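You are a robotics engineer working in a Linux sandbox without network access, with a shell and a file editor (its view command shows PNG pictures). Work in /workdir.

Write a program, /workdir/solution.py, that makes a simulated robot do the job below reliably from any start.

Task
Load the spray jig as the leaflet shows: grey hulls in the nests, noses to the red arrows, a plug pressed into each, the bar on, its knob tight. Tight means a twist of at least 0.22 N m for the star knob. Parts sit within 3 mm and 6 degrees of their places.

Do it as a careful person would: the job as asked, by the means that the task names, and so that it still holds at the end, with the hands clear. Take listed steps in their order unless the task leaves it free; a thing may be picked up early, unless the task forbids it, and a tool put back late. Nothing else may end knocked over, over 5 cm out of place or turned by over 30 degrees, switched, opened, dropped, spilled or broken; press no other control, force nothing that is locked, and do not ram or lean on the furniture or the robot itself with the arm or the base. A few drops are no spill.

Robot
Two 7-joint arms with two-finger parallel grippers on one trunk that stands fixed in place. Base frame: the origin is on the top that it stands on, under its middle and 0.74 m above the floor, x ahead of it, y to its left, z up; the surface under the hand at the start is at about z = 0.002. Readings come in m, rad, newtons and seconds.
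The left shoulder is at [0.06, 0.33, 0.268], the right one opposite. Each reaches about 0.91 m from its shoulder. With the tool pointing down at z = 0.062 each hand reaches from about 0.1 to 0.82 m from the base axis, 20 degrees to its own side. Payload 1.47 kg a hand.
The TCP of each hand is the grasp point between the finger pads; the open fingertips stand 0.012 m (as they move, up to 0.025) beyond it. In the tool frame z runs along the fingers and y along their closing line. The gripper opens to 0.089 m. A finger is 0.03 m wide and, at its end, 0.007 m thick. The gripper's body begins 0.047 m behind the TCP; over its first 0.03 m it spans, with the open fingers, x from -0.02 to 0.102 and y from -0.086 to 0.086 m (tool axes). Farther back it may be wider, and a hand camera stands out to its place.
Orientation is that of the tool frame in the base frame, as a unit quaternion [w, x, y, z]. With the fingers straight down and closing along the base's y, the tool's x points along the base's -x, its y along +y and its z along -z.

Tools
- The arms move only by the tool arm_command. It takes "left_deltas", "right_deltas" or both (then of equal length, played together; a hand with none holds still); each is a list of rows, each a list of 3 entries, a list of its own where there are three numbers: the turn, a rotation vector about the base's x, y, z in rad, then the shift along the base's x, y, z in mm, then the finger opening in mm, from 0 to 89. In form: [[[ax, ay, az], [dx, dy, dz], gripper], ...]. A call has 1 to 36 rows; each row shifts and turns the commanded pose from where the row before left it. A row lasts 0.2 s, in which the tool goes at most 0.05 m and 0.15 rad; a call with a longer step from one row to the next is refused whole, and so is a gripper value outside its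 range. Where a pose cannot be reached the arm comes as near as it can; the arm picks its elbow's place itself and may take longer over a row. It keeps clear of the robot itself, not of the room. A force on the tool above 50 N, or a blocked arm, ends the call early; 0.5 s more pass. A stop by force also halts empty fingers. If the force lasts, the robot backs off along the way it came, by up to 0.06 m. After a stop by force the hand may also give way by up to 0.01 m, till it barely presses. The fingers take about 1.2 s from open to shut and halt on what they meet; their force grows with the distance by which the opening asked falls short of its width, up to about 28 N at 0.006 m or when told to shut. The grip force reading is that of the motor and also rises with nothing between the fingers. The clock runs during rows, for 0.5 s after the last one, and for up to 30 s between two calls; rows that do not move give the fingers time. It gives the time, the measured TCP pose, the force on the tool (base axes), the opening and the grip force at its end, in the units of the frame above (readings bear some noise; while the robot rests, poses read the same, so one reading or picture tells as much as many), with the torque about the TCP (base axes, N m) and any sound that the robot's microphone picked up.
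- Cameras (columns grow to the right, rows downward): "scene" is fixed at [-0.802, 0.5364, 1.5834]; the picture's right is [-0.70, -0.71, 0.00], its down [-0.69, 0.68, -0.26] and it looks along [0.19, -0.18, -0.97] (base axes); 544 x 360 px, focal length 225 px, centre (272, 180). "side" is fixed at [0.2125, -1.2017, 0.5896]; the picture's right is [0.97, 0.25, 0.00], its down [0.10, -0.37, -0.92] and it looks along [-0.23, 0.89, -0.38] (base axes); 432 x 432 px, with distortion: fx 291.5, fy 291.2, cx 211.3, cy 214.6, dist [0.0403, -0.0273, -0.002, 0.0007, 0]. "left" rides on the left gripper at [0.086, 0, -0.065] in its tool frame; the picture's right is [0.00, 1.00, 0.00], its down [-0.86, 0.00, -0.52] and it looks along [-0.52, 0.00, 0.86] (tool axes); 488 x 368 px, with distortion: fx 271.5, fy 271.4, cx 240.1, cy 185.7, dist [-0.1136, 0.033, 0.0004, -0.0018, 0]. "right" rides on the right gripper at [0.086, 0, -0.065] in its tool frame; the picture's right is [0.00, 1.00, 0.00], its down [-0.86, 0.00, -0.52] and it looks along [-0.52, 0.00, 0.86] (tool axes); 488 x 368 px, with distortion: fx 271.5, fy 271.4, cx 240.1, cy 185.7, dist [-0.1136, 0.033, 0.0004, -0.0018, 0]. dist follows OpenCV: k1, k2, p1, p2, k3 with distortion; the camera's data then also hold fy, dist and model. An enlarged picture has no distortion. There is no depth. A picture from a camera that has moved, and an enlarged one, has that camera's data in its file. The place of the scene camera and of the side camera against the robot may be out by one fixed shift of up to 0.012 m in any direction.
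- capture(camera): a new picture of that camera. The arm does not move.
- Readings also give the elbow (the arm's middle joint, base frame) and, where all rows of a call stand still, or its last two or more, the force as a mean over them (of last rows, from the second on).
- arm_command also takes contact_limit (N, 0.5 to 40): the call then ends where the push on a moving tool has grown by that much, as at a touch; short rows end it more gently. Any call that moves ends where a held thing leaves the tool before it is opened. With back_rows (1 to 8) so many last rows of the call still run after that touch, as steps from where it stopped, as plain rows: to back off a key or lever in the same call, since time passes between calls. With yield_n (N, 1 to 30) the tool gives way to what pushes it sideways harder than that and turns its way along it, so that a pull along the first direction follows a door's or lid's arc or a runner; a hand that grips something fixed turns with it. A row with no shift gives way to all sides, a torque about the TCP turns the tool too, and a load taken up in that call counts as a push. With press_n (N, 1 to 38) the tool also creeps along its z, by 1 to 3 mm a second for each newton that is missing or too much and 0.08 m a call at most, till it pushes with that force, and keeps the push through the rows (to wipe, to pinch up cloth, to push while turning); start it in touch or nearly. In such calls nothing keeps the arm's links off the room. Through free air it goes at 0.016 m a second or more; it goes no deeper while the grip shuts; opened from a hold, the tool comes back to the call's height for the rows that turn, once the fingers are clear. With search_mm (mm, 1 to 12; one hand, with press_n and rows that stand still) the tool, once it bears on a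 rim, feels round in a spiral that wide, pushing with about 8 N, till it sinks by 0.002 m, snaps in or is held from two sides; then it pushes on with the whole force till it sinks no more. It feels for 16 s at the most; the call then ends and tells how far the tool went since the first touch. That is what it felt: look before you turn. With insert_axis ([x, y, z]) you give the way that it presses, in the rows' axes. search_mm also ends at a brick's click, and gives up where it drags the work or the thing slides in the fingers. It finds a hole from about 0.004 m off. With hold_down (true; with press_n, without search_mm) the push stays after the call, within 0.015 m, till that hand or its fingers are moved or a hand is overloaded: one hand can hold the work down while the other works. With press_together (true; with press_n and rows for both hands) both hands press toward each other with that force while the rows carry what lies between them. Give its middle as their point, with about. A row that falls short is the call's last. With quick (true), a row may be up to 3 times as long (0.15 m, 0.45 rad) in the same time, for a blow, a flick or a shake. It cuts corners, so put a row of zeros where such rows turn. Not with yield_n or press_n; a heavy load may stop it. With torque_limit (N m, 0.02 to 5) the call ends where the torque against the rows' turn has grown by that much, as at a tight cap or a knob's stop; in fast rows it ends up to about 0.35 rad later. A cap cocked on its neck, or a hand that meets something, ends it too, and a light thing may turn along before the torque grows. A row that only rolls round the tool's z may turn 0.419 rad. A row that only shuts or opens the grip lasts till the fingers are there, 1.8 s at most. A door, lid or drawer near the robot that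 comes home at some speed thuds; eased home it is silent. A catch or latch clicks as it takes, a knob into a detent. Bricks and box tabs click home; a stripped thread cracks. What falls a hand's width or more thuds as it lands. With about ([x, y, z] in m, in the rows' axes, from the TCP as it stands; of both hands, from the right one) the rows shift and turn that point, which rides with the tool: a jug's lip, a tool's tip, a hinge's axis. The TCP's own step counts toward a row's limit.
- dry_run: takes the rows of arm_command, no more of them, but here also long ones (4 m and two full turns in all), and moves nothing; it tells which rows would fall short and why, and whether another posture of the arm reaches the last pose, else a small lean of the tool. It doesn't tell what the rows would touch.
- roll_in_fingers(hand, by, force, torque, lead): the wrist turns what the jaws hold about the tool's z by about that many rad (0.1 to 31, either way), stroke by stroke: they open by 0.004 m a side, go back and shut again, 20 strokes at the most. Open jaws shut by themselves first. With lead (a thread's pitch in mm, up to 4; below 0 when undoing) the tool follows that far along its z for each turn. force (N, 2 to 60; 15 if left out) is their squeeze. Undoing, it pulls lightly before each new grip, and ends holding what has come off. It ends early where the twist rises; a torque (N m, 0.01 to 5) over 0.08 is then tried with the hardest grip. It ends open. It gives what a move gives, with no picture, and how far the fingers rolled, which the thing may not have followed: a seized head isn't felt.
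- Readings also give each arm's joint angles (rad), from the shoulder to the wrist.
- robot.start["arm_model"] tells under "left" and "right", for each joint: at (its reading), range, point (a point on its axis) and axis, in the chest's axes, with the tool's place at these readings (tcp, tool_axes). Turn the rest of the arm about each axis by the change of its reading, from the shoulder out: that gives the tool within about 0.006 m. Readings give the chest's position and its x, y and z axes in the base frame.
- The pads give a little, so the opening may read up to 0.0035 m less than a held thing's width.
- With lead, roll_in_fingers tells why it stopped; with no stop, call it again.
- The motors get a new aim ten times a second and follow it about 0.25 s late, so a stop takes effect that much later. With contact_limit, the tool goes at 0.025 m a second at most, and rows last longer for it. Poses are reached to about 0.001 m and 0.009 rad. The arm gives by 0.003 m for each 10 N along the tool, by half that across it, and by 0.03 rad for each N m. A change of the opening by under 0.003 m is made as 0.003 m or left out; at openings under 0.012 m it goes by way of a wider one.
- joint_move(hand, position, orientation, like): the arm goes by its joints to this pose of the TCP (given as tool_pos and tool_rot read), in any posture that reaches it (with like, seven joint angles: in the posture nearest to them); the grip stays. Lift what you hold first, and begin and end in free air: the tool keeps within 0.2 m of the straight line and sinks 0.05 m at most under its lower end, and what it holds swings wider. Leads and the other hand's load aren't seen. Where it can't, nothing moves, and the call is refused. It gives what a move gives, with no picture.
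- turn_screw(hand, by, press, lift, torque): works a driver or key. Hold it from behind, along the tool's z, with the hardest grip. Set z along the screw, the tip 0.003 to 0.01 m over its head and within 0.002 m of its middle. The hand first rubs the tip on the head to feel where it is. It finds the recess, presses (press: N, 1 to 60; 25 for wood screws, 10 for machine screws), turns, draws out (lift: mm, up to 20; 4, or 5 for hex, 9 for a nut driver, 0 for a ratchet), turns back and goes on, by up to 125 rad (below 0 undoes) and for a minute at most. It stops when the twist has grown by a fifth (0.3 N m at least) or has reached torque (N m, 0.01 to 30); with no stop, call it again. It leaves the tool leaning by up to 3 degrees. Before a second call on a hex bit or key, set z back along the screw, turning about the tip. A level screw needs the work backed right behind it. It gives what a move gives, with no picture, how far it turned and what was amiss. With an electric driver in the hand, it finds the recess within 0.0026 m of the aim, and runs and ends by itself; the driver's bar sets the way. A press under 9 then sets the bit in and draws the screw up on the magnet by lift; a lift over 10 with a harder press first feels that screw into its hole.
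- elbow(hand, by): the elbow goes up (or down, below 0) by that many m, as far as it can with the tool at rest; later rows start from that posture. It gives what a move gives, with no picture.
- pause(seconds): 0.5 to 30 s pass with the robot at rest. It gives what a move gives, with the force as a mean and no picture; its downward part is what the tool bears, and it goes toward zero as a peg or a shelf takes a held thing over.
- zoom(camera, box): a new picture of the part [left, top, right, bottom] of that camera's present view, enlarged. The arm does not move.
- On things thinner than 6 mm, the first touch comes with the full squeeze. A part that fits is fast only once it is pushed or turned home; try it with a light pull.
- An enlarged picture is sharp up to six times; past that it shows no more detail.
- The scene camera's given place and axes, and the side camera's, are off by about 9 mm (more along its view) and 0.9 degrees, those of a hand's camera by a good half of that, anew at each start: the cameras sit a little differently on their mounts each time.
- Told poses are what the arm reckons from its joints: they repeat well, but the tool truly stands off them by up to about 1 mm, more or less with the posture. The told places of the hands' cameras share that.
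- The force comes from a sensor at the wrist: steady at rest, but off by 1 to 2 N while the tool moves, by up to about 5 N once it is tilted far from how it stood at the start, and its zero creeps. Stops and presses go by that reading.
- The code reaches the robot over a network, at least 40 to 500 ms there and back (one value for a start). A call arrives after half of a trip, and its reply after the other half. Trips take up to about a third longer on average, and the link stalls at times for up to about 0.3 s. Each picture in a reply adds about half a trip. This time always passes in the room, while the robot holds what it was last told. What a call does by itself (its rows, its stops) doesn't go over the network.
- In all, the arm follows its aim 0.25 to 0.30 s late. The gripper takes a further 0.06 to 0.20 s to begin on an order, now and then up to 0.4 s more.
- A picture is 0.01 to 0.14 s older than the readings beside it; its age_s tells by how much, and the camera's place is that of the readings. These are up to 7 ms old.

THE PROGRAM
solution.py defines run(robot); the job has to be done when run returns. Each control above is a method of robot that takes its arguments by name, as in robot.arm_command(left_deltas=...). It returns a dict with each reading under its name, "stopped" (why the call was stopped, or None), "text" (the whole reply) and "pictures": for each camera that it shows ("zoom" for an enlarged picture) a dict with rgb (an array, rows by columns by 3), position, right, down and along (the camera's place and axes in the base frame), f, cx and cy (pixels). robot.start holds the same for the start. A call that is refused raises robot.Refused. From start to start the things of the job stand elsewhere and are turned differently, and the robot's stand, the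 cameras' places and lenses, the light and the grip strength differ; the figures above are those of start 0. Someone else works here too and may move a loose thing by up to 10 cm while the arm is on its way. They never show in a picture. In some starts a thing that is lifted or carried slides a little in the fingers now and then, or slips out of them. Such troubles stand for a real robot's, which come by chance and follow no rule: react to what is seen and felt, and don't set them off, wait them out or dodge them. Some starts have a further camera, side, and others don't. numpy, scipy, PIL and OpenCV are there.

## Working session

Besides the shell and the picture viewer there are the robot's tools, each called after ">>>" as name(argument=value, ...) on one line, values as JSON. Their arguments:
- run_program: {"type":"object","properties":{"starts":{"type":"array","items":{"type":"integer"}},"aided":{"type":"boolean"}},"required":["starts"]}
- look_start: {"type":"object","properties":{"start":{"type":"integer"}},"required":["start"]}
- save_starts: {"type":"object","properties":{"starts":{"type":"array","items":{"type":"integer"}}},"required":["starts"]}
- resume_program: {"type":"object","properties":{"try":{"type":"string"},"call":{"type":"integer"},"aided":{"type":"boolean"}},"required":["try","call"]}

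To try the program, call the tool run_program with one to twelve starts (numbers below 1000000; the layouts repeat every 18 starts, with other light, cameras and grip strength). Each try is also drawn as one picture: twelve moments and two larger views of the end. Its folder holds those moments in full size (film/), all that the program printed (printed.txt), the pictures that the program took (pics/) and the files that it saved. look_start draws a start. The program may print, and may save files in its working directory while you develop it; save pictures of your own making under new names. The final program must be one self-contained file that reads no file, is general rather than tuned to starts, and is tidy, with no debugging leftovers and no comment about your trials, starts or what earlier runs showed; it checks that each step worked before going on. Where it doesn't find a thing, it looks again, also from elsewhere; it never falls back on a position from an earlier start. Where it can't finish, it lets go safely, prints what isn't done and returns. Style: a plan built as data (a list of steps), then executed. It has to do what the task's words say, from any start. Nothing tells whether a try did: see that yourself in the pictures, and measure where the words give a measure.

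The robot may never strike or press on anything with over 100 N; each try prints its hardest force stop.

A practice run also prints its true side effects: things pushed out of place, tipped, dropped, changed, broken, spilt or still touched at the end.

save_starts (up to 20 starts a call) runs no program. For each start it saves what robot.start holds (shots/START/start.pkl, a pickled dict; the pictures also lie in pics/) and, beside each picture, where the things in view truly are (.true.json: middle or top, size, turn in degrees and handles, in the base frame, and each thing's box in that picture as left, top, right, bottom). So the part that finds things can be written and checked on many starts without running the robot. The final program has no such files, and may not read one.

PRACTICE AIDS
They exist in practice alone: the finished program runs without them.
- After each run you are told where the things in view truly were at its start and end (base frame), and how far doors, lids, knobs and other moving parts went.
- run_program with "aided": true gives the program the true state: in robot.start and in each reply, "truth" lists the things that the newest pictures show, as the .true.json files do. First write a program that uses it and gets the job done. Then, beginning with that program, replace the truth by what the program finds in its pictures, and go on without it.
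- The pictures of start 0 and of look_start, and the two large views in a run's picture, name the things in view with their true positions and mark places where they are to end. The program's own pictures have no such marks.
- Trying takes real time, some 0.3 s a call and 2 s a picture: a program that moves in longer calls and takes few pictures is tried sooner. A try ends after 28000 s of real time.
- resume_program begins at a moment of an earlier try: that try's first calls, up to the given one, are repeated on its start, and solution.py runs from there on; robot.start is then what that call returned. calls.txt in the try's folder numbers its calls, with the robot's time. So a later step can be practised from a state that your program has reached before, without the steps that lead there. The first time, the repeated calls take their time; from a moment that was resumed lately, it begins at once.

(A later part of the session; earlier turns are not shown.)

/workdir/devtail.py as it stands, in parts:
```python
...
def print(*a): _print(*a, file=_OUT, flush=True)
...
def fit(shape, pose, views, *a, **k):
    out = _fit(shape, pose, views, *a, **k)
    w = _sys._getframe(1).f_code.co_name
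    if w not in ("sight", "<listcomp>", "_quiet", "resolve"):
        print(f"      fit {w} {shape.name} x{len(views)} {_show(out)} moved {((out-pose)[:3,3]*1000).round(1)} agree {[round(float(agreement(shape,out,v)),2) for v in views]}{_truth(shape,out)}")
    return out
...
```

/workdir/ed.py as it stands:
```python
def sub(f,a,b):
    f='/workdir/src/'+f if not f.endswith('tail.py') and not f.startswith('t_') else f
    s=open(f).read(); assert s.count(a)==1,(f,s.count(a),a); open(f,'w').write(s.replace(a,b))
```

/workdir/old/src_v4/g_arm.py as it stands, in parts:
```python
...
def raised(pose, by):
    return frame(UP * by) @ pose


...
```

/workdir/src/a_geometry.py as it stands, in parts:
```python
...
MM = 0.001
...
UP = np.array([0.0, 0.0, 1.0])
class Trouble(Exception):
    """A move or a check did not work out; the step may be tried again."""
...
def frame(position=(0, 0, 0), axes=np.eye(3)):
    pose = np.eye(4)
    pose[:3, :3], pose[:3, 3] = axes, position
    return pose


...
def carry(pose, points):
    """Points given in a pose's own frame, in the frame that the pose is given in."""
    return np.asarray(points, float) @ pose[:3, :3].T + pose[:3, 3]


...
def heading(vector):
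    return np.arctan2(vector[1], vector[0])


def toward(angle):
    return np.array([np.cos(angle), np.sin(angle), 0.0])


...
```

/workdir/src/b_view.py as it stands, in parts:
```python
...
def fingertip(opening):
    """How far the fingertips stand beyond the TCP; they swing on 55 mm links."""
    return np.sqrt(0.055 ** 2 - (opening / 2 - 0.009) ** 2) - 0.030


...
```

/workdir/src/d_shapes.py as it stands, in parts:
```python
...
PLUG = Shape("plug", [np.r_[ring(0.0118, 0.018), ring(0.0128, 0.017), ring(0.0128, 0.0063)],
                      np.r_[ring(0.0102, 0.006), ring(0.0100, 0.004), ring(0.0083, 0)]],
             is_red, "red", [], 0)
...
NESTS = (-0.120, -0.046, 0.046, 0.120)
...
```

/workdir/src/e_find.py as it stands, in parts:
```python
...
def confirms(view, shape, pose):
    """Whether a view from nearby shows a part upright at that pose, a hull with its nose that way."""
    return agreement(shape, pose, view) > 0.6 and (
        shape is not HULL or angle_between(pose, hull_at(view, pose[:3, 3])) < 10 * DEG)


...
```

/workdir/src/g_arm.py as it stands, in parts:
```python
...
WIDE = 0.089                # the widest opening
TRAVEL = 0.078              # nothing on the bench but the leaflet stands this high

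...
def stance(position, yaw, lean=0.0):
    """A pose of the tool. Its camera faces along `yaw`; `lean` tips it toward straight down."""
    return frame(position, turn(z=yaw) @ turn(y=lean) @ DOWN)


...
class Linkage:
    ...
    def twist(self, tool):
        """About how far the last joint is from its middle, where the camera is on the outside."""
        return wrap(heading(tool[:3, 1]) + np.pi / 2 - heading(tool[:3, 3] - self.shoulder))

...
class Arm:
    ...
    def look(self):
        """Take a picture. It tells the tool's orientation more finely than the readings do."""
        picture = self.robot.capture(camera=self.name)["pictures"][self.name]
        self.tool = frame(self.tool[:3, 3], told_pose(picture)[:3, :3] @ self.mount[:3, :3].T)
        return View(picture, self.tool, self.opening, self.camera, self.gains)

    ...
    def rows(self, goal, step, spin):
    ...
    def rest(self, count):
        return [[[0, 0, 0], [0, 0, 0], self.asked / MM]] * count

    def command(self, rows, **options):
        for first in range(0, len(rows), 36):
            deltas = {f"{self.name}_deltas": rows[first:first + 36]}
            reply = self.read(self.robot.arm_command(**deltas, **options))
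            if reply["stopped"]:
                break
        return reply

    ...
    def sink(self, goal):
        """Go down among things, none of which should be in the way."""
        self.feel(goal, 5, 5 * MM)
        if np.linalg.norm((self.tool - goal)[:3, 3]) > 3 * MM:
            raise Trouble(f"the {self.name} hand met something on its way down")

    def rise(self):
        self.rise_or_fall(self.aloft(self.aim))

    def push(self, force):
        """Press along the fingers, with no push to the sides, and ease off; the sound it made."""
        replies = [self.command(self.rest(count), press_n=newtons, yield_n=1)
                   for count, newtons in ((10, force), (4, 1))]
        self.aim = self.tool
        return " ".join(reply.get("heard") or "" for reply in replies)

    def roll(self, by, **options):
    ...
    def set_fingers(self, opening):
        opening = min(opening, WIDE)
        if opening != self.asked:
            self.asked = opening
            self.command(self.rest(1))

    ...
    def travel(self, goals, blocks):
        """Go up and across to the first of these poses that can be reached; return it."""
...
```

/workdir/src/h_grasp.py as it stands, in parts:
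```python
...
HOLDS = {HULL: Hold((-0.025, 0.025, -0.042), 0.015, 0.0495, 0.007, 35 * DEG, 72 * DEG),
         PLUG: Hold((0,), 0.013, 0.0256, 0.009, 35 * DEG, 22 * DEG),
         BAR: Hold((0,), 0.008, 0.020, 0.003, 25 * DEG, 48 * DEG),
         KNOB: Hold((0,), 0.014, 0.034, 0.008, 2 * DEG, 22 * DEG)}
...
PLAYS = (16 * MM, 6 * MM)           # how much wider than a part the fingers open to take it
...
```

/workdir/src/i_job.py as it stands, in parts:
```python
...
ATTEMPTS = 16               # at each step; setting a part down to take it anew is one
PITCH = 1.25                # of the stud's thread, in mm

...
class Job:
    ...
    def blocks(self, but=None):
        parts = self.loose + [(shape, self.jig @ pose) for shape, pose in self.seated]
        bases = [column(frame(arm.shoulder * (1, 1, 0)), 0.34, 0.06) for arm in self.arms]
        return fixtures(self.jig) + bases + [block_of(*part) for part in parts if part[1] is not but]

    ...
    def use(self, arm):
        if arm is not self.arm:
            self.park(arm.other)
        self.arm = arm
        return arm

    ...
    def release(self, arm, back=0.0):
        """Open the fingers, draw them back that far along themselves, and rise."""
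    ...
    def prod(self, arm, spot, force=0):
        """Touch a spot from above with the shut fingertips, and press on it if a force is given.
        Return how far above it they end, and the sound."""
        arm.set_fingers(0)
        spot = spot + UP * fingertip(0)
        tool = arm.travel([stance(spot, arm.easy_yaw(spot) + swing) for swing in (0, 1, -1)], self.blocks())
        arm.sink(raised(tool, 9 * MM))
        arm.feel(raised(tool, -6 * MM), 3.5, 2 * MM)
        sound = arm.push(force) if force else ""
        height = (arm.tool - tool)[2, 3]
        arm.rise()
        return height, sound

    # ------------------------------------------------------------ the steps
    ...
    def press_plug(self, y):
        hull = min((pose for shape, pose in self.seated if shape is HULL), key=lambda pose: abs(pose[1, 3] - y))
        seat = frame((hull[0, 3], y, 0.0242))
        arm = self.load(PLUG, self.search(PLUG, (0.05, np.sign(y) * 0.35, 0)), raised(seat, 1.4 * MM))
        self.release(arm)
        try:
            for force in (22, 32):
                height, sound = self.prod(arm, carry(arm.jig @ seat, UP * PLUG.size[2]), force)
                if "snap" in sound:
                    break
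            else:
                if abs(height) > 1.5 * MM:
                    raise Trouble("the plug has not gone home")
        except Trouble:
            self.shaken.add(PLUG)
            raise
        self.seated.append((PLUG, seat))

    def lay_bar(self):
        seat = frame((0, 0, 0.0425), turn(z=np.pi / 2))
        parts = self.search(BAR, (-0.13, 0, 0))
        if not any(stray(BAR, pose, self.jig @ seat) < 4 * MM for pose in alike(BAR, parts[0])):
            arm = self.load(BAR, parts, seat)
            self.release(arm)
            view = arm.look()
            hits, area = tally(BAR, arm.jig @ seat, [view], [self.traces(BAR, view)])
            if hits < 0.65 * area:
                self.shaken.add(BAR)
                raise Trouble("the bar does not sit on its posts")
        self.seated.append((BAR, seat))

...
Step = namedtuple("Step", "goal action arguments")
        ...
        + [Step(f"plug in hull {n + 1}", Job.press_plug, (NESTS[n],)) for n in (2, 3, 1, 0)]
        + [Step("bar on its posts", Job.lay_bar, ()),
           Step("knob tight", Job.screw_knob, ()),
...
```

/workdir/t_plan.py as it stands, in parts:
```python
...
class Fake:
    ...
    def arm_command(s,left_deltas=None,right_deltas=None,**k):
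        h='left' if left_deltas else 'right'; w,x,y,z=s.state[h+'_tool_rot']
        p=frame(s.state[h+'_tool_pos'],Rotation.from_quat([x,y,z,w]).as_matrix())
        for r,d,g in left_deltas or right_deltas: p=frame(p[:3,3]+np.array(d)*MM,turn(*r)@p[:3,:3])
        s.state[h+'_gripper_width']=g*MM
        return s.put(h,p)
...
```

```bash
cd /workdir && cat devtail.py build.py q8.py q9.py vt.py ed.py; cat L S R; ls runs | tail -30
```

```text
# ======== development wrapper
import pickle as _pk, time as _tm, traceback as _tb, sys as _sys
np.set_printoptions(precision=4, suppress=True, linewidth=200)
_run = run
_print = print
_OUT = open("dev.txt", "w")
def print(*a): _print(*a, file=_OUT, flush=True)
_LOG = []
_ST = {"n": 0, "truth": None, "t": 0}
def attitude(tool): return Rotation.from_matrix(tool[:3, :3] @ DOWN).as_euler('ZYX')
def _show(pose):
    return f"[{pose[0,3]*1000:.1f} {pose[1,3]*1000:.1f} {pose[2,3]*1000:.1f}] yaw {np.degrees(heading(pose[:3,0])):.1f} up({np.degrees(pose[0,2]):.1f},{np.degrees(pose[1,2]):.1f},{pose[2,2]:.2f})"
def _where():
    f = _sys._getframe(2); out = []
    while f:
        if f.f_code.co_name not in ("_w", "run", "<module>", "command", "call", "<lambda>", "<listcomp>", "<genexpr>") and f.f_code.co_filename == _where.__code__.co_filename: out.append(f.f_code.co_name)
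        f = f.f_back
    return "<".join(out[:4])
class _Proxy:
    def __init__(s, r): s._r = r; s.start = r.start; s.Refused = r.Refused
    def __getattr__(s, k):
        f = getattr(s._r, k)
        def call(**a):
            _ST["n"] += 1
            try: r = f(**a)
            except Exception as e:
                print(f"   #{_ST['n']} {k} REFUSED {e}"); raise
            if k == "dry_run":
                if "every row is in reach" not in r["text"]: print(f"   #{_ST['n']} dry {list(a)[0][:1]} {_where()}: {r['text'][:230]!r}")
                return r
            h = a.get("hand") or a.get("camera") or ("left" if "left_deltas" in a else "right")
            _ST["t"] = r.get("time_s", _ST["t"])
            if k in ("capture", "zoom"):
                p = dict(list(r["pictures"].values())[0]); p["rgb"] = cv2.imencode(".png", np.asarray(p["rgb"], np.uint8))[1]
                arm = [x for x in _ST["job"].arms if x.name == h][0]
                p.update(cam=h, n=_ST["n"], tag=_where(), truth=r.get("truth"), tool=arm.tool, opening=arm.opening, camera=arm.camera, gains=arm.gains, jig=arm.jig, held=arm.held and arm.held.name, grip=arm.grip)
                _LOG.append(p); _ST["truth"] = r.get("truth")
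                ex = ""
                if arm.held and r.get("truth"):
                    c = [x for x in r["truth"] if x["name"].endswith(arm.held.name)]
                    if c:
                        kk = min(c, key=lambda x: np.linalg.norm(np.array(x["centre"]) - arm.tool[:3, 3]))
                        ex = f"HELD {arm.held.name} {(carry(np.linalg.inv(arm.tool), kk['centre'])*1000).round(1)} tilt {kk.get('tilt')} dyaw {np.degrees(wrap(kk['yaw']*DEG-heading(arm.tool[:3,1]))):.0f}"
                print(f"   #{_ST['n']} pic{len(_LOG)-1} {h[0]} {_where()} {ex}")
            else:
                q = r[h + "_tool_rot"]; at = np.degrees(attitude(frame(axes=Rotation.from_quat([*q[1:], q[0]]).as_matrix()))).round(1)
                ex = {x: y for x, y in r.items() if x in ("heard", "fingers rolled", "strokes", "stops so far")}
                st = r["stopped"] and ("TOUCH" if "as much as was asked" in r["stopped"] else r["stopped"])
                print(f"   #{_ST['n']} {r['time_s']:.0f}s {h[0]} {_where()} {(np.array(r[h+'_tool_pos'])*1000).round(1)} {at} q{np.round(r[h+'_joint angles'],2)} E{(np.array(r[h+'_elbow'])*1000).round().astype(int)} F{r[h+'_contact_force']} w{r[h+'_gripper_width']*1000:.1f} {st or ''} {ex or ''}")
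            return r
        return call
def _truth(shape, pose):
    T = _ST["truth"]
    if not T: return ""
    if isinstance(T, dict): T = T.get("things", [])
    c = [x for x in T if x["name"].endswith(shape.name)]
    if not c: return ""
    m = carry(pose, shape.middle + (0.001 * (shape is HULL), 0, 0))
    k = min(c, key=lambda x: np.linalg.norm(np.array(x["centre"]) - m))
    return f" | true {k['centre']} yaw {k['yaw']} tilt {k.get('tilt')} err {((m - k['centre'])*1000).round(1)}"
_fit = fit
def fit(shape, pose, views, *a, **k):
    out = _fit(shape, pose, views, *a, **k)
    w = _sys._getframe(1).f_code.co_name
    if w not in ("sight", "<listcomp>", "_quiet", "resolve"):
        print(f"      fit {w} {shape.name} x{len(views)} {_show(out)} moved {((out-pose)[:3,3]*1000).round(1)} agree {[round(float(agreement(shape,out,v)),2) for v in views]}{_truth(shape,out)}")
    return out
_sight = sight
def sight(shape, view, *a, **k):
    out = list(_sight(shape, view, *a, **k))
    for p in out: print(f"      sight {shape.name} {_show(p)} agree {agreement(shape,p,view):.2f}{_truth(shape,p)}")
    return out
_cal = calibrate
def calibrate(s, c, j):
    m, jig = _cal(s, c, j); e = []
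    for view, pixel, arrow in s:
        view.remount(m); pl = carry(jig, arrow); e.append(np.linalg.norm(view.cast(pixel, pl[2])[0] - pl) * 1000)
    print("      CAL", (m[:3,3] * 1000).round(1), (Rotation.from_matrix(c[:3,:3].T@m[:3,:3]).as_rotvec()*1000).round(1), _show(jig), "res", np.round(e, 1))
    return m, jig
_res = resolve
def resolve(shape, rough, views, images):
    t = _tm.process_time(); p = _res(shape, rough, views, images)
    print(f"      RESOLVE {shape.name} x{len(views)} rough {(carry(rough, shape.middle)*1000).round()} ->", "None" if p is None else f"{_show(p)} tilt {tilt(p)/DEG:.0f}{_truth(shape, p)}", f"cpu {_tm.process_time()-t:.0f}")
    return p
_cho = Job.choose
def _w(s, shape, parts, seat):
    t = _tm.process_time(); arm, part, g = _cho(s, shape, parts, seat)
    print(f"      CHOOSE {arm.name} {_show(part)} cost {g.cost:.1f} att {np.degrees(attitude(g.tool)).round()} w {g.width*1000:.0f}+{(g.opening-g.width)*1000:.0f} cpu {_tm.process_time()-t:.1f}")
    return arm, part, g
Job.choose = _w
_reg = Job.regard
def _w(s, arm):
    g = arm.grip; _reg(s, arm)
    if arm.grip is not g: print("      SLID", _show(arm.tool @ g), _show(arm.tool @ arm.grip))
Job.regard = _w
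_prod = Job.prod
def _w(s, *a):
    r = _prod(s, *a); print(f"      PROD {r[0]*1000:.1f} {r[1]}"); return r
Job.prod = _w
_sd = Job.set_down
def _w(s, arm, tool):
    print(f"      SETDOWN {_show(tool @ arm.grip)} tilt {tilt(tool @ arm.grip)/DEG:.0f} att {np.degrees(attitude(tool)).round()}"); _sd(s, arm, tool)
Job.set_down = _w
_init = Job.__init__
def _w(s, r): _init(s, r); _ST["job"] = s
Job.__init__ = _w
def run(robot):
    t = _tm.time(); c = _tm.process_time()
    try:
        if "_before" in globals(): _before(robot)
        _run(_Proxy(robot))
    except Exception: _ST["crash"] = 1; print("CRASH", _tb.format_exc())
    finally:
        _pk.dump(_LOG, open("log.pkl", "wb"))
        end = ("CRASHED" if _ST.get("crash") else "") + f" END real {_tm.time()-t:.0f}s cpu {_tm.process_time()-c:.0f}s robot {_ST['t']:.0f}s calls {_ST['n']} pics {len(_LOG)}"
        print(end); _print(end)
import glob,sys
s='\n\n'.join(open(f).read().strip('\n')+'\n' for f in sorted(glob.glob('/workdir/src/[a-z]_*.py')))
if 'final' not in sys.argv:
    s+=open('/workdir/devtail.py').read()
    for x in sys.argv[1:]: s+='\n'+open('/workdir/'+x).read()
compile(s,'solution.py','exec')
open('/workdir/solution.py','w').write(s)
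print(len(s.splitlines()),'lines')
# how seated hulls drift
import pickle,glob,sys,numpy as np
for d in sorted(sum([glob.glob(f'runs/{a}*') for a in sys.argv[1:]],[])):
    L=pickle.load(open(d+'/log.pkl','rb')); jig=[p['jig'] for p in L if p['jig'] is not None][-1]
    sx=0.315 if jig[0,3]<0.34 else 0.365; sy=round(jig[1,3],2); last={}; out=[]
    for k,p in enumerate(L):
        for t in p.get('truth') or []:
            c=np.array(t['centre'])
            if t['name'].endswith('hull') and abs(c[2]-0.021)<0.0012 and abs(c[0]-sx-0.004)<0.01 and not t.get('tilt'):
                n=np.argmin(abs(np.array([0.12,0.046,-0.046,-0.12])+sy-c[1])); e=(round((c[0]-sx-0.004)*1000),round((c[1]-sy-[0.12,0.046,-0.046,-0.12][n])*1000))
                if n not in last or last[n][-1][0]!=e: last.setdefault(n,[]).append((e,k,p['tag'].split('<')[1]+'/'+str(p['held'])))
    for n,h in sorted(last.items()):
        if max(abs(h[-1][0][0]),abs(h[-1][0][1]))>=2: print(d[5:],n+1,h[-4:])
import re,glob,sys,numpy as np
for run in sys.argv[1:]:
    A=[]
    for d in sorted(glob.glob(f'runs/{run}*')):
        ls=[l for l in open(d+'/dev.txt') if re.search(r'#\d+ \d+s',l)]
        def pos(l): return np.array(re.search(r'\[(.*?)\]',l)[1].split(),float)
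        def att(l): return np.array(re.findall(r'\[(.*?)\]',l)[1].split(),float)
        for i,l in enumerate(ls):
            if 'push<' in l and 'push<' not in ls[i-1]:
                y=np.radians(att(l)[0]); R=np.array([[np.cos(y),np.sin(y),0],[-np.sin(y),np.cos(y),0],[0,0,1]])
                A.append(np.r_[R@(pos(l)-pos(ls[i-1])),R@(pos(ls[i+1])-pos(l)),R@(pos(ls[i+2])-pos(ls[i+1])),att(l)[0]])
    A=np.array(A); np.set_printoptions(precision=1,suppress=True,linewidth=150)
    print(run,len(A)); print(np.percentile(A[:,:9],(0,10,50,90,100),axis=0))
    if run==sys.argv[-1]: print(A[np.argsort(-np.hypot(A[:,3],A[:,4]))][:10])
import pickle,glob
for f in sorted(glob.glob('/workdir/src/[a-z]_*.py')): exec(compile(open(f).read(),f,'exec'))
np.set_printoptions(precision=4,suppress=True,linewidth=170)
def mkview(p,d=np.zeros(6)):
    if 'camera' in p:
        q=dict(p); q['rgb']=cv2.imdecode(p['rgb'],1); return View(q,p['tool'],p['opening'],p['camera'],p['gains'])
    r=p['read'];h=p['cam'];q=r[h+'_tool_rot']
    tool=frame(r[h+'_tool_pos'],Rotation.from_quat([*q[1:],q[0]]).as_matrix())
    told=frame(p['position'],Rotation.from_matrix(np.column_stack([p['right'],p['down'],p['along']])).as_matrix())
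    return View(p,tool,r[h+'_gripper_width'],np.linalg.inv(tool)@told@frame(d[3:],turn(*d[:3])))
def LOG(run):
    L=pickle.load(open(glob.glob(f'/workdir/runs/{run}*/log.pkl')[0],'rb'))
    if 'gains' not in L[0]:
        for cam in ('left','right'):
            ps=[p for p in L if p['cam']==cam]; jig=[q['jig'] for q in L if q['cam']==cam and q['jig'] is not None]
            if not jig: continue
            ps[0]['gains']=np.ones(3); v=mkview(ps[0])
            g=CREAM/np.median(v.sample(v.rgb,carry(jig[0],box(np.linspace(-0.03,0.03,5),NESTS,[PLATE]))[None])[0],axis=0)
            for p in ps: p['gains']=g
    return L
def draw(view,items=(),sc=2,crop=None,text=''):
    im=cv2.resize(view.rgb,None,fx=sc,fy=sc,interpolation=cv2.INTER_CUBIC).clip(0,255).astype(np.uint8)
    cs,_=cv2.findContours(cv2.resize(view.free,None,fx=sc,fy=sc).astype(np.uint8),cv2.RETR_LIST,cv2.CHAIN_APPROX_SIMPLE); cv2.drawContours(im,cs,-1,(0,160,160),1)
    for shape,pose in items:
        P,N,o,_,f=measure_all(shape,pose,[view],2*MM)
        for uv,oo,ff in zip(view.project(P),o,f):
            c=(0,255,0) if ff and abs(oo)<0.6*MM else (255,0,255)
            cv2.circle(im,tuple(((uv+.5)*sc-.5).round().astype(int)),1,c,-1)
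    if crop is not None:
        c=(view.project(np.array(crop[0]))*sc).astype(int); w=crop[1]
        im=cv2.getRectSubPix(im,(w,w),(float(c[0]),float(c[1])))
    cv2.putText(im,text,(3,14),0,0.45,(255,255,0),1)
    return im
def sheet(ims,cols,out='a.png'):
    h=max(i.shape[0] for i in ims);w=max(i.shape[1] for i in ims)
    ims=[np.pad(i,((0,h-i.shape[0]),(0,w-i.shape[1]),(0,0))) for i in ims]
    while len(ims)%cols: ims.append(ims[0]*0)
    cv2.imwrite('/workdir/'+out,np.vstack([np.hstack(ims[i:i+cols]) for i in range(0,len(ims),cols)])[:,:,::-1])
def show(pose): 
    return f"{(pose[:3,3]*1000).round(1)} yaw {np.degrees(heading(pose[:3,0])):.1f} up {np.degrees(pose[:2,2]).round(1)}"
def sub(f,a,b):
    f='/workdir/src/'+f if not f.endswith('tail.py') and not f.startswith('t_') else f
    s=open(f).read(); assert s.count(a)==1,(f,s.count(a),a); open(f,'w').write(s.replace(a,b))
#!/bin/bash
# compact log: L run from to
sed -E 's/ q\[[^]]*\] E\[[^]]*\]//; s/ +/ /g; s/up\(0.0,0.0,1.00\) //; s/\[ /[/g' runs/$1*/dev.txt | sed -n "${2:-1},${3:-\$}p" | cut -c1-${W:-210}
#!/bin/bash
# summary of a run
for d in runs/$1_*; do echo "== $d $(tail -1 $d/dev.txt)"; grep -v "^ " $d/dev.txt | grep -v "^$" | grep -v "^[dD]one" | cut -c1-150; grep -c SLID $d/dev.txt | sed 's/^/   SLID /' | grep -v " 0"; done
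#!/bin/bash
# recoveries of a run
for d in runs/$1*; do echo "== $d $(tail -1 $d/dev.txt | cut -c5-)"; grep -E "^(DROP|Not done|CRASH)|^[a-z].*: |RESOLVE|SETDOWN" $d/dev.txt | grep -v "^Done" | python3 -c "
import sys,re
out=[]
for l in sys.stdin:
    l=l.strip()
    if l.startswith('RESOLVE'):
        if 'None' in l.split('|')[0]: out.append('None'); continue
        m=re.search(r'tilt (\d+) \| true \[(.*?)\] yaw \S+ tilt (\S+) err \[(.*?)\]',l)
        if not m: out.append('R?'); continue
        e=max(abs(float(x)) for x in m[4].split()[:2])
        if m[1]!='0' or m[3]!='0' or e>3: out.append(f'R{m[1]}/{m[3]}'+(f' e{e:.0f}' if e>3 else ''))
    elif l.startswith('SETDOWN'): out.append('set'+re.search(r'tilt (\d+)',l)[1]+'@'+','.join(str(round(float(x)/10)) for x in re.search(r'\[(.*?)\]',l)[1].split()[:2]))
    elif l.startswith('DROP'): out.append('\n  '+' '.join(l.split()[:3]))
    elif 'taken anew' in l: pass
    else: out.append('<'+l.split(': ',1)[-1].replace('the ','')[:38]+'>' if not l.startswith('Not') else l)
print(' '.join(out)[:${N:-900}])
"; done
029_start28
030_start30
031_start26
031_start28
031_start29
031_start32
031_start33
031_start34
031_start35
031_start37
032_start30
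032_start38
032_start39
032_start40
032_start41
032_start42
032_start43
032_start44
033_start2
033_start3
033_start4
033_start5
033_start6
033_start7
034_start10
034_start11
034_start12
034_start13
034_start8
034_start9
```

```bash
cd /workdir && python3 q9.py 031 032; python3 q8.py 031 032 034; grep -n "push<" runs/032_start41/dev.txt | head -3; W=200 ./L 032_start41 | grep -B6 -A4 "push<" | head -60
```

```text
031 32
[[-2.5 -0.5 -1.6  3.6 -0.4  0.   0.  -0.7 33.4]
 [-1.4 -0.3 -1.5  3.8 -0.3  0.1  0.4 -0.4 33.9]
 [-0.7  0.1 -1.3  4.4 -0.   0.2  0.8 -0.  34.6]
 [-0.   0.3 -1.1  4.8  0.2  0.5  1.6  0.4 35.3]
 [ 0.2  0.4 -1.   4.9  0.6  0.6  2.1  0.4 36. ]]
032 32
[[-1.8 -0.5 -1.7  3.4 -0.5  0.  -0.2 -0.6 33.2]
 [-1.1 -0.3 -1.5  4.  -0.3  0.   0.1 -0.5 34. ]
 [-0.5  0.  -1.4  4.5 -0.1  0.3  0.9 -0.1 34.8]
 [-0.1  0.3 -1.2  4.9  0.3  0.5  1.4  0.2 35.3]
 [ 0.1  0.4 -0.9  5.7  0.4  0.5  1.8  0.5 36.7]]
[[  -1.3   -0.2   -1.4    5.7    0.1    0.4    0.1   -0.1   36.7  146.8]
 [  -0.6    0.1   -1.3    5.2   -0.5    0.5    0.6    0.1   34.3 -141.5]
 [   0.1   -0.1   -1.3    4.9    0.4    0.4   -0.2   -0.2   34.2  133.5]
 [  -0.1   -0.    -1.6    4.9    0.3    0.5    0.     0.4   34.8 -144.3]
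 [  -0.1    0.    -1.1    4.9   -0.1    0.     0.2    0.3   35.3 -131. ]
 [  -0.2    0.1   -1.5    4.9    0.2    0.3    0.9   -0.5   34.5 -136. ]
 [  -0.8    0.2   -1.4    4.8    0.3    0.4    0.1   -0.1   35.1  138.2]
 [  -0.5   -0.5   -1.7    4.8    0.4    0.5    0.5   -0.4   34.7 -151. ]
 [  -0.5   -0.4   -1.4    4.8    0.1    0.3    1.2   -0.5   33.9 -144.3]
 [  -1.8   -0.1   -1.3    4.7    0.3    0.1    1.2   -0.2   35.3  147.2]]
032_start38 4 [((-1, -1), 38, 'regard/hull'), ((-2, 1), 55, 'look_at/None')]
032_start41 2 [((-1, 0), 14, 'regard/hull'), ((-1, -1), 61, 'regard/plug'), ((-2, 1), 62, 'look_at/None')]
034_start11 3 [((0, 0), 43, 'regard/hull'), ((0, -1), 62, 'look_at/None'), ((3, -1), 115, 'look_at/None'), ((4, 0), 131, 'look_at/None')]
034_start12 2 [((-1, -1), 14, 'regard/hull'), ((-2, 1), 99, 'look_at/None')]
034_start8 4 [((-1, 0), 45, 'regard/hull'), ((-3, -1), 61, 'look_at/None')]
215:   #127 197s r push<prod<press_plug<achieve [366.  -86.2  66.6] [-141.4    0.3   -0.1] q[ 0.57  0.04  0.1   2.53 -0.    0.57 -0.  ] E[ 110 -291  559] F[0.1, -1.2, 22.0] w0.0  {'heard': 'snap'}
216:   #128 198s r push<prod<press_plug<achieve [362.5 -88.6  66.8] [-141.3   -0.4   -0.3] q[ 0.57  0.03  0.1   2.54  0.    0.58 -0.01] E[ 109 -293  559] F[0.2, 0.6, 2.9] w0.0  
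255:   #153 238s r push<prod<press_plug<achieve [ 367.4 -159.7   66.4] [-151.     0.1    0.5] q[ 0.48 -0.08  0.04  2.67 -0.01  0.55  0.01] E[  85 -315  564] F[0.1, -0.8, 22.8] w0.0  {'heard': 'snap'}
 #121 186s r set_fingers<release<press_plug<achieve [366.3 -85.3 63.3] [-150.3 -11.7 -0. ] F[0.3, 0.1, 0.4] w36.3 
 #122 187s r follow<rise_or_fall<rise<release [365.4 -85.9 104.6] [-150.3 -11.6 0. ] F[0.1, 0.2, -0.1] w36.3 
 #123 189s r set_fingers<prod<press_plug<achieve [365.4 -85.8 104.6] [-150.3 -11.6 0. ] F[-0.1, 0.3, 0.0] w0.0 
 #124 190s r swing<travel<prod<press_plug [365.9 -86.3 101.9] [-141.5 -0.1 -0. ] F[0.1, 0.8, -0.3] w0.0 
 #125 192s r feel<sink<prod<press_plug [365.8 -85.8 74.7] [-141.5 -0.1 -0. ] F[-0.1, 0.4, 0.2] w0.0 
 #126 194s r feel<prod<press_plug<achieve [365.5 -86.2 67.9] [-141.5 -0.1 -0. ] F[0.4, 0.6, 0.1] w0.0 TOUCH 
 #127 197s r push<prod<press_plug<achieve [366. -86.2 66.6] [-141.4 0.3 -0.1] F[0.1, -1.2, 22.0] w0.0 {'heard': 'snap'}
 #128 198s r push<prod<press_plug<achieve [362.5 -88.6 66.8] [-141.3 -0.4 -0.3] F[0.2, 0.6, 2.9] w0.0 
 #129 200s r follow<rise_or_fall<rise<prod [362.1 -89.5 101.5] [-141.5 -0.6 -0.3] F[0.3, 0.6, -0.1] w0.0 
 PROD 0.8 snap 
Done: plug in hull 3
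 #130 203s r swing<travel<look_at<overlook [268. -428.5 239.9] [-133.3 23.1 0.1] F[0.4, 0.8, -0.1] w0.0 
--
 #147 227s r set_fingers<release<press_plug<achieve [368. -159.3 62.1] [-150.3 -12. 0.1] F[0.3, 0.4, 0.0] w36.3 
 #148 229s r follow<rise_or_fall<rise<release [368.3 -159.3 105. ] [-150.3 -12. 0.1] F[0.1, 0.4, -0.2] w36.3 
 #149 230s r set_fingers<prod<press_plug<achieve [368.3 -159.2 105. ] [-150.3 -12. 0.1] F[0.2, 0.4, -0.2] w0.0 
 #150 232s r swing<travel<prod<press_plug [367.4 -159.9 103.1] [-151. 0. 0.] F[0.5, 0.6, -0.1] w0.0 
 #151 234s r feel<sink<prod<press_plug [366.7 -160.3 74.9] [-150.9 0. 0. ] F[0.2, 0.5, 0.2] w0.0 
 #152 236s r feel<prod<press_plug<achieve [367.2 -160.4 68.1] [-151. 0. 0.] F[0.0, 0.0, 0.9] w0.0 TOUCH 
 #153 238s r push<prod<press_plug<achieve [367.4 -159.7 66.4] [-151. 0.1 0.5] F[0.1, -0.8, 22.8] w0.0 {'heard': 'snap'}
 #154 240s r push<prod<press_plug<achieve [363.4 -162.4 66.9] [-150.9 -0.6 0.4] F[-0.5, 0.1, 3.0] w0.0 
 #155 241s r follow<rise_or_fall<rise<prod [362.8 -162.3 101.6] [-150.9 -0.6 0.4] F[0.4, 0.4, -0.2] w0.0 
 PROD 0.9 snap 
Done: plug in hull 4
 #156 243s r swing<travel<park<use [350.1 -471.1 250.6] [154. 0.2 -0.3] F[0.0, 0.7, -0.3] w0.0 
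--
 #174 270s l set_fingers<release<press_plug<achieve [363.7 6.6 63.2] [119.8 -21.8 -0.4] F[-0.2, -0.3, 0.4] w36.7 
 #175 272s l follow<rise_or_fall<rise<release [363.1 6.7 106.2] [119.8 -22. -0.3] F[-0.2, -0.3, 0.4] w36.7 
 #176 273s l set_fingers<prod<press_plug<achieve [363.1 6.6 106.1] [119.8 -22. -0.3] F[-0.3, -0.2, 0.4] w0.0 
 #177 275s l swing<travel<prod<press_plug [364.9 5.5 101.9] [133. 0. -0.3] F[-0.2, -0.1, 0.1] w0.0 
 #178 277s l feel<sink<prod<press_plug [364.6 5.5 75.2] [133.4 0. 0.4] F[-0.2, 0.0, 0.1] w0.0 
 #179 279s l feel<prod<press_plug<achieve [365.1 4.8 68. ] [133.4 0. 0.4] F[-0.1, 0.1, 0.8] w0.0 TOUCH 
 #180 282s l push<prod<press_plug<achieve [365.1 5. 66.7] [133.5 0.1 -0. ] F[0.1, -0.3, 21.5] w0.0 {'heard': 'snap'}
 #181 283s l push<prod<press_plug<achieve [361.4 8.3 67.1] [133.5 -0.7 0.1] F[1.2, -1.1, 2.4] w0.0 
 #182 285s l follow<rise_or_fall<rise<prod [361.7 8.3 101.3] [133.5 -0.9 0. ] F[-0.1, 0.0, 0.1] w0.0 
 PROD 1.1 snap 
Done: plug in hull 2
 #183 288s l swing<travel<look_at<overlook [263.1 316.7 244.9] [175.5 23.1 0.1] F[-0.1, 0.2, 0.2] w0.0 
--
 #200 312s l set_fingers<release<press_plug<achieve [364. 80.1 63. ] [149.9 -22. -0.1] F[-0.2, -0.1, 0.4] w36.3 
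 #201 314s l follow<rise_or_fall<rise<release [363.8 80. 106.7] [149.9 -22. -0.1] F[-0.4, -0.1, 0.0] w36.3 
 #202 315s l set_fingers<prod<press_plug<achieve [363.8 80. 106.6] [149.9 -22. -0.1] F[-0.4, -0.1, 0.0] w0.0 
 #203 317s l swing<travel<prod<press_plug [365.9 78.5 102.6] [140.4 -0.1 -0.1] F[-0.4, -0.1, 0.1] w0.0 
 #204 319s l feel<sink<prod<press_plug [366. 79.2 74.9] [140.5 -0.3 -0. ] F[-0.2, -0.1, 0.2] w0.0 
 #205 321s l feel<prod<press_plug<achieve [365.9 79.3 67.9] [140.5 -0.1 0. ] F[-0.1, -0.2, 1.1] w0.0 TOUCH 
 #206 323s l push<prod<press_plug<achieve [366. 79.3 66.6] [141. 0.2 -0.1] F[0.9, -1.3, 18.8] w0.0 {'heard': 'snap'}
 #207 325s l push<prod<press_plug<achieve [363. 82. 66.8] [140.6 -0.7 0. ] F[1.0, -1.4, 2.4] w0.0 
 #208 326s l follow<rise_or_fall<rise<prod [361.9 83. 102.1] [140.6 -0.7 0. ] F[-0.3, -0.2, 0.0] w0.0 
 PROD 0.8 snap 
Done: plug in hull 1
 #209 328s l swing<travel<look_at<overlook [456.5 -4. 246. ] [139.4 22.9 0. ] F[-0.7, 0.0, -0.4] w0.0 
```

```bash
cd /workdir && cat > solution.py <<'EOF'
import numpy as np
def run(robot):
    st={'p':np.array(robot.start['right_tool_pos'])*1000}
    p0=st['p'].copy()
    rad=p0[:2]-np.array([60,-330]); rad/=np.linalg.norm(rad); tan=np.array([-rad[1],rad[0]])
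    def cmd(tag,rows,**o):
        r=robot.arm_command(right_deltas=[[[0,0,0],[float(x) for x in s],0] for s in rows],**o)
        p=np.array(r['right_tool_pos'])*1000; F=np.array(r['right_contact_force']); d=p-p0; st['p']=p
        if tag: print(f"{tag} r{d[:2]@rad:.1f} t{d[:2]@tan:.1f} z{d[2]:.1f} F {F[:2]@rad:.1f} {F[:2]@tan:.1f} {F[2]:.1f}",(r['stopped'] or '')[:20])
    Z=[0,0,0]
    def again():
        cmd('',[[0,0,5]]*2+[Z]*2); d=p0-st['p']; cmd('',[[d[0],d[1],0],Z,Z]); cmd('touch',[[0,0,-2]]*10,contact_limit=3.5)
    def press(): cmd('press',[Z]*10,press_n=22,yield_n=1)
    press(); cmd('still',[Z]*3)
    for i in range(4): cmd('up',[[0,0,1.5],Z])
    again(); press()
    for i in range(4): cmd('ff',[[*(rad*1.2),1.5],Z])
    again(); press()
    for f in (14,8,4,1): cmd(f'p{f}',[Z]*5,press_n=f,yield_n=1)
    again(); press()
    cmd('yup',[[0,0,0.3]]*16,yield_n=1); cmd('yup',[[0,0,0.3]]*10,yield_n=1)
    again(); cmd('plain',[Z]*10,press_n=22); cmd('plain1',[Z]*5,press_n=1)
    again()
EOF
sed -n 124,130p runs/032_start41/calls.txt | cut -c1-150
```

```text
124 190.2 s joint_move
125 192.3 s arm_command
126 194.2 s arm_command
127 197.0 s arm_command
128 198.5 s arm_command
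129 200.1 s arm_command
130 202.9 s joint_move
```

>>> resume_program(try="032_start41", call=126)

```text
start 41: the program ran to its end; ended at 258 s after 36 calls; force stops 0; side effects: jig plug is still touched; picture: runs/035_start41/film.png
truly, at the start (base frame, m): primed hull middle [0.366, 0.371, 0.017], turned -86.0 degrees; primed hull middle [0.368, 0.289, 0.017], turned -91.0 degrees; primed hull middle [0.387, -0.374, 0.017], turned 91.0 degrees; primed hull middle [0.385, -0.456, 0.017], turned -93.0 degrees; clamp bar middle [0.503, -0.081, 0.008], turned -89.0 degrees; masking plug middle [0.246, 0.367, 0.015], turned -88.0 degrees; masking plug middle [0.248, 0.285, 0.015], turned -88.0 degrees; leaflet middle [0.641, -0.12, 0.133], turned -91.0 degrees; blue kitting tray middle [0.341, -0.414, 0.007], turned -91.0 degrees; blue kitting tray middle [0.322, 0.328, 0.007], turned -88.0 degrees
truly, at the end (base frame, m): primed hull middle [0.368, 0.006, 0.021], turned -90.0 degrees; primed hull middle [0.369, 0.08, 0.021], turned -90.0 degrees; primed hull middle [0.37, -0.086, 0.021], turned -90.0 degrees; primed hull middle [0.37, -0.16, 0.021], turned -90.0 degrees; clamp bar middle [0.503, -0.081, 0.008], turned -89.0 degrees; masking plug middle [0.246, 0.367, 0.015], turned -88.0 degrees; masking plug middle [0.248, 0.285, 0.015], turned -88.0 degrees; masking plug middle [0.366, -0.086, 0.033], turned -72.0 degrees; blue kitting tray middle [0.322, 0.328, 0.007], turned -88.0 degrees; leaflet middle [0.641, -0.12, 0.133], turned -91.0 degrees; blue kitting tray middle [0.341, -0.414, 0.007], turned -91.0 degrees
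press r0.7 t-0.2 z-1.5 F -0.7 -1.0 22.0 
still r0.7 t-0.2 z-1.5 F -0.9 -0.8 21.8 
up r-0.2 t-0.4 z-1.4 F -0.8 0.1 19.3 
up r-0.2 t-0.4 z-1.4 F 0.6 -0.1 16.9 
up r-0.2 t-0.4 z-1.4 F 1.7 0.0 14.6 
up r-0.3 t-0.4 z-1.3 F 3.9 -0.1 9.6 
touch r0.9 t-0.5 z-1.2 F 0.3 -0.3 0.5 stopped in row 4 (ri
press r2.3 t-0.4 z-1.5 F -0.1 -0.3 22.6 
ff r1.7 t-0.5 z-1.5 F -2.4 0.4 20.9 
ff r1.8 t-0.4 z-1.5 F -3.4 0.0 19.9 
ff r2.0 t-0.4 z-1.5 F -3.3 -0.7 16.1 
ff r2.1 t-0.5 z-1.4 F -4.7 1.0 15.5 
touch r-0.0 t0.3 z-1.2 F 0.1 0.4 0.4 stopped in row 4 (ri
press r0.2 t0.1 z-1.5 F -0.8 1.2 22.4 
p14 r0.1 t0.2 z-1.5 F 0.3 0.3 16.3 
p8 r-0.8 t-0.0 z-1.5 F 1.9 0.0 8.5 
p4 r-1.9 t0.1 z-1.3 F -0.6 0.6 4.9 
p1 r-3.0 t-0.1 z-1.0 F 0.7 0.4 0.3 
touch r-0.5 t0.4 z-1.1 F -0.1 -0.0 0.9 stopped in row 7 (ri
press r1.3 t0.4 z-1.4 F -0.6 -0.6 22.1 
yup r-4.3 t0.4 z4.0 F 0.2 -0.1 -0.1 
yup r-4.1 t0.5 z6.6 F 0.0 0.5 -0.3 
touch r0.8 t0.2 z-1.1 F 0.3 -0.3 0.1 stopped in row 10 (r
plain r2.9 t-0.2 z-1.5 F -7.5 0.6 22.3 
plain1 r0.0 t-0.4 z-1.1 F 0.5 0.6 1.0 
touch r-0.3 t0.5 z-1.2 F 0.4 -0.0 0.2 stopped in row 7 (ri
```

```bash
cd /workdir && cp -r src old/src_v6 && python3 - <<'EOF'
from ed import sub
sub('g_arm.py','''        """Press along the fingers, with no push to the sides, and ease off; the sound it made."""
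        replies = [self.command(self.rest(count), press_n=newtons, yield_n=1)
                   for count, newtons in ((10, force), (4, 1))]
        self.aim = self.tool
        return " ".join(reply.get("heard") or "" for reply in replies)
''','''        """Press down with no push to the sides; return the pose reached and the sound it made.
        A pressing arm bends outward, so it lets up along a slant, which drags nothing along."""
        sound = self.command(self.rest(10), press_n=force, yield_n=1).get("heard") or ""
        pressed = self.tool
        slant = UP + 0.4 * toward(heading(pressed[:3, 3] - self.shoulder))
        self.command(self.rows(raised(self.aim, force * GIVE, slant), 3 * MM, 0.1) + self.rest(1))
        self.aim = self.tool
        return pressed, sound
''')
sub('g_arm.py','''TRAVEL = 0.078 ''','''GIVE = 0.6 * MM             # how far the arm gives for each newton that it presses down with
TRAVEL = 0.078 ''')
sub('i_job.py','''        sound = arm.push(force) if force else ""
        height = (arm.tool - tool)[2, 3]
        arm.rise()
        return height, sound
''','''        reached, sound = arm.push(force) if force else (arm.tool, "")
        arm.rise()
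        return (reached - tool)[2, 3], sound
''')
sub('i_job.py','''        seat = frame((hull[0, 3], y, 0.0242))
''','''        seat = frame((hull[0, 3], y, PLUG_HOME))
''')
sub('i_job.py','''PITCH = 1.25 ''','''PLUG_HOME = 24.2 * MM       # the height of a plug's underside once it is pressed in
PITCH = 1.25 ''')
sub('i_job.py','''    def lay_bar(self):
''','''    def centre_hull(self, y):
        """A nest leaves its hull some play lengthwise. If it has shifted, a pinch on its plug centres it."""
        arm, hold = self.use(self.arm.other if self.troubles else self.arm), HOLDS[PLUG]
        seat = arm.jig @ frame((0, y, PLUG_HOME))
        spot = carry(seat, UP * (hold.gap + fingertip(hold.width)))
        tools = [stance(spot, heading(side * seat[:3, 1])) for side in (1, -1)]
        arm.set_fingers(hold.width + PLAYS[0])
        tool = arm.travel(sorted(tools, key=lambda tool: abs(arm.linkage.twist(tool))), self.blocks())
        for slack in (1.2 * MM, 2.2 * MM):
            view = arm.look()
            plug = fit(PLUG, seat, [view], (5 * MM, 3 * MM, 0, 0, 0, 0))
            if confirms(view, PLUG, plug) and abs((plug - seat)[:3, 3] @ seat[:3, 0]) < slack:
                return
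            arm.sink(tool)
            arm.set_fingers(0)
            self.release(arm)
        raise Trouble("the hull is not in the middle of its nest")

    def lay_bar(self):
''')
sub('i_job.py','''        + [Step("bar on its posts"''','''        + [Step(f"hull {n + 1} centred", Job.centre_hull, (NESTS[n],)) for n in range(4)]
        + [Step("bar on its posts"''')
EOF
python3 build.py; cat x_drop.py
```

```text
1797 lines
_DROPS = {}
def _before(robot):
    seed = int(np.asarray(robot.start["pictures"]["left"]["rgb"]).sum()) % 100000
    rng = _DROPS["rng"] = np.random.default_rng(seed)
    _DROPS.update({HULL: [rng.integers(4)], PLUG: [rng.integers(4)], BAR: [0] * (rng.random() < 0.5), KNOB: [0]})
_load = Job.load
def _w(self, shape, parts, seat):
    rng = _DROPS["rng"]; count = sum(s is shape for s, _ in self.seated)
    if count not in _DROPS[shape]: return _load(self, shape, parts, seat)
    arm, stood = self.pick(shape, parts, seat)
    _DROPS[shape].remove(count)
    where, start = rng.choice([0, 0.4, 0.7, 1]), arm.aim
    with suppress(Trouble, StopIteration):
        if where:
            tool = next(self.placings(arm, shape, arm.grip, arm.jig @ seat))
            arm.travel([frame(start[:3, 3] + where * (tool - start)[:3, 3] * (1, 1, 0), tool[:3, :3])], self.blocks())
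        lean = rng.uniform(-1, 1) * {HULL: 20, PLUG: 30, KNOB: 30, BAR: 8}[shape]
        side = rng.uniform(-1, 1) * {HULL: 45, PLUG: 0, KNOB: 0, BAR: 10}[shape]
        goal = arm.aloft(arm.aim @ frame(axes=turn(x=side * DEG, y=lean * DEG)), 0.078)
        if arm.posture(goal, self.blocks() + arm.other.links(arm.other.angles)) is not None: arm.follow(goal)
    print("DROP", shape.name, where, carry(arm.tool @ arm.grip, shape.middle).round(3))
    arm.held = None; arm.set_fingers(arm.opening + 0.006); self.robot.pause(seconds=1)
    raise Dropped(shape)
Job.load = _w
```

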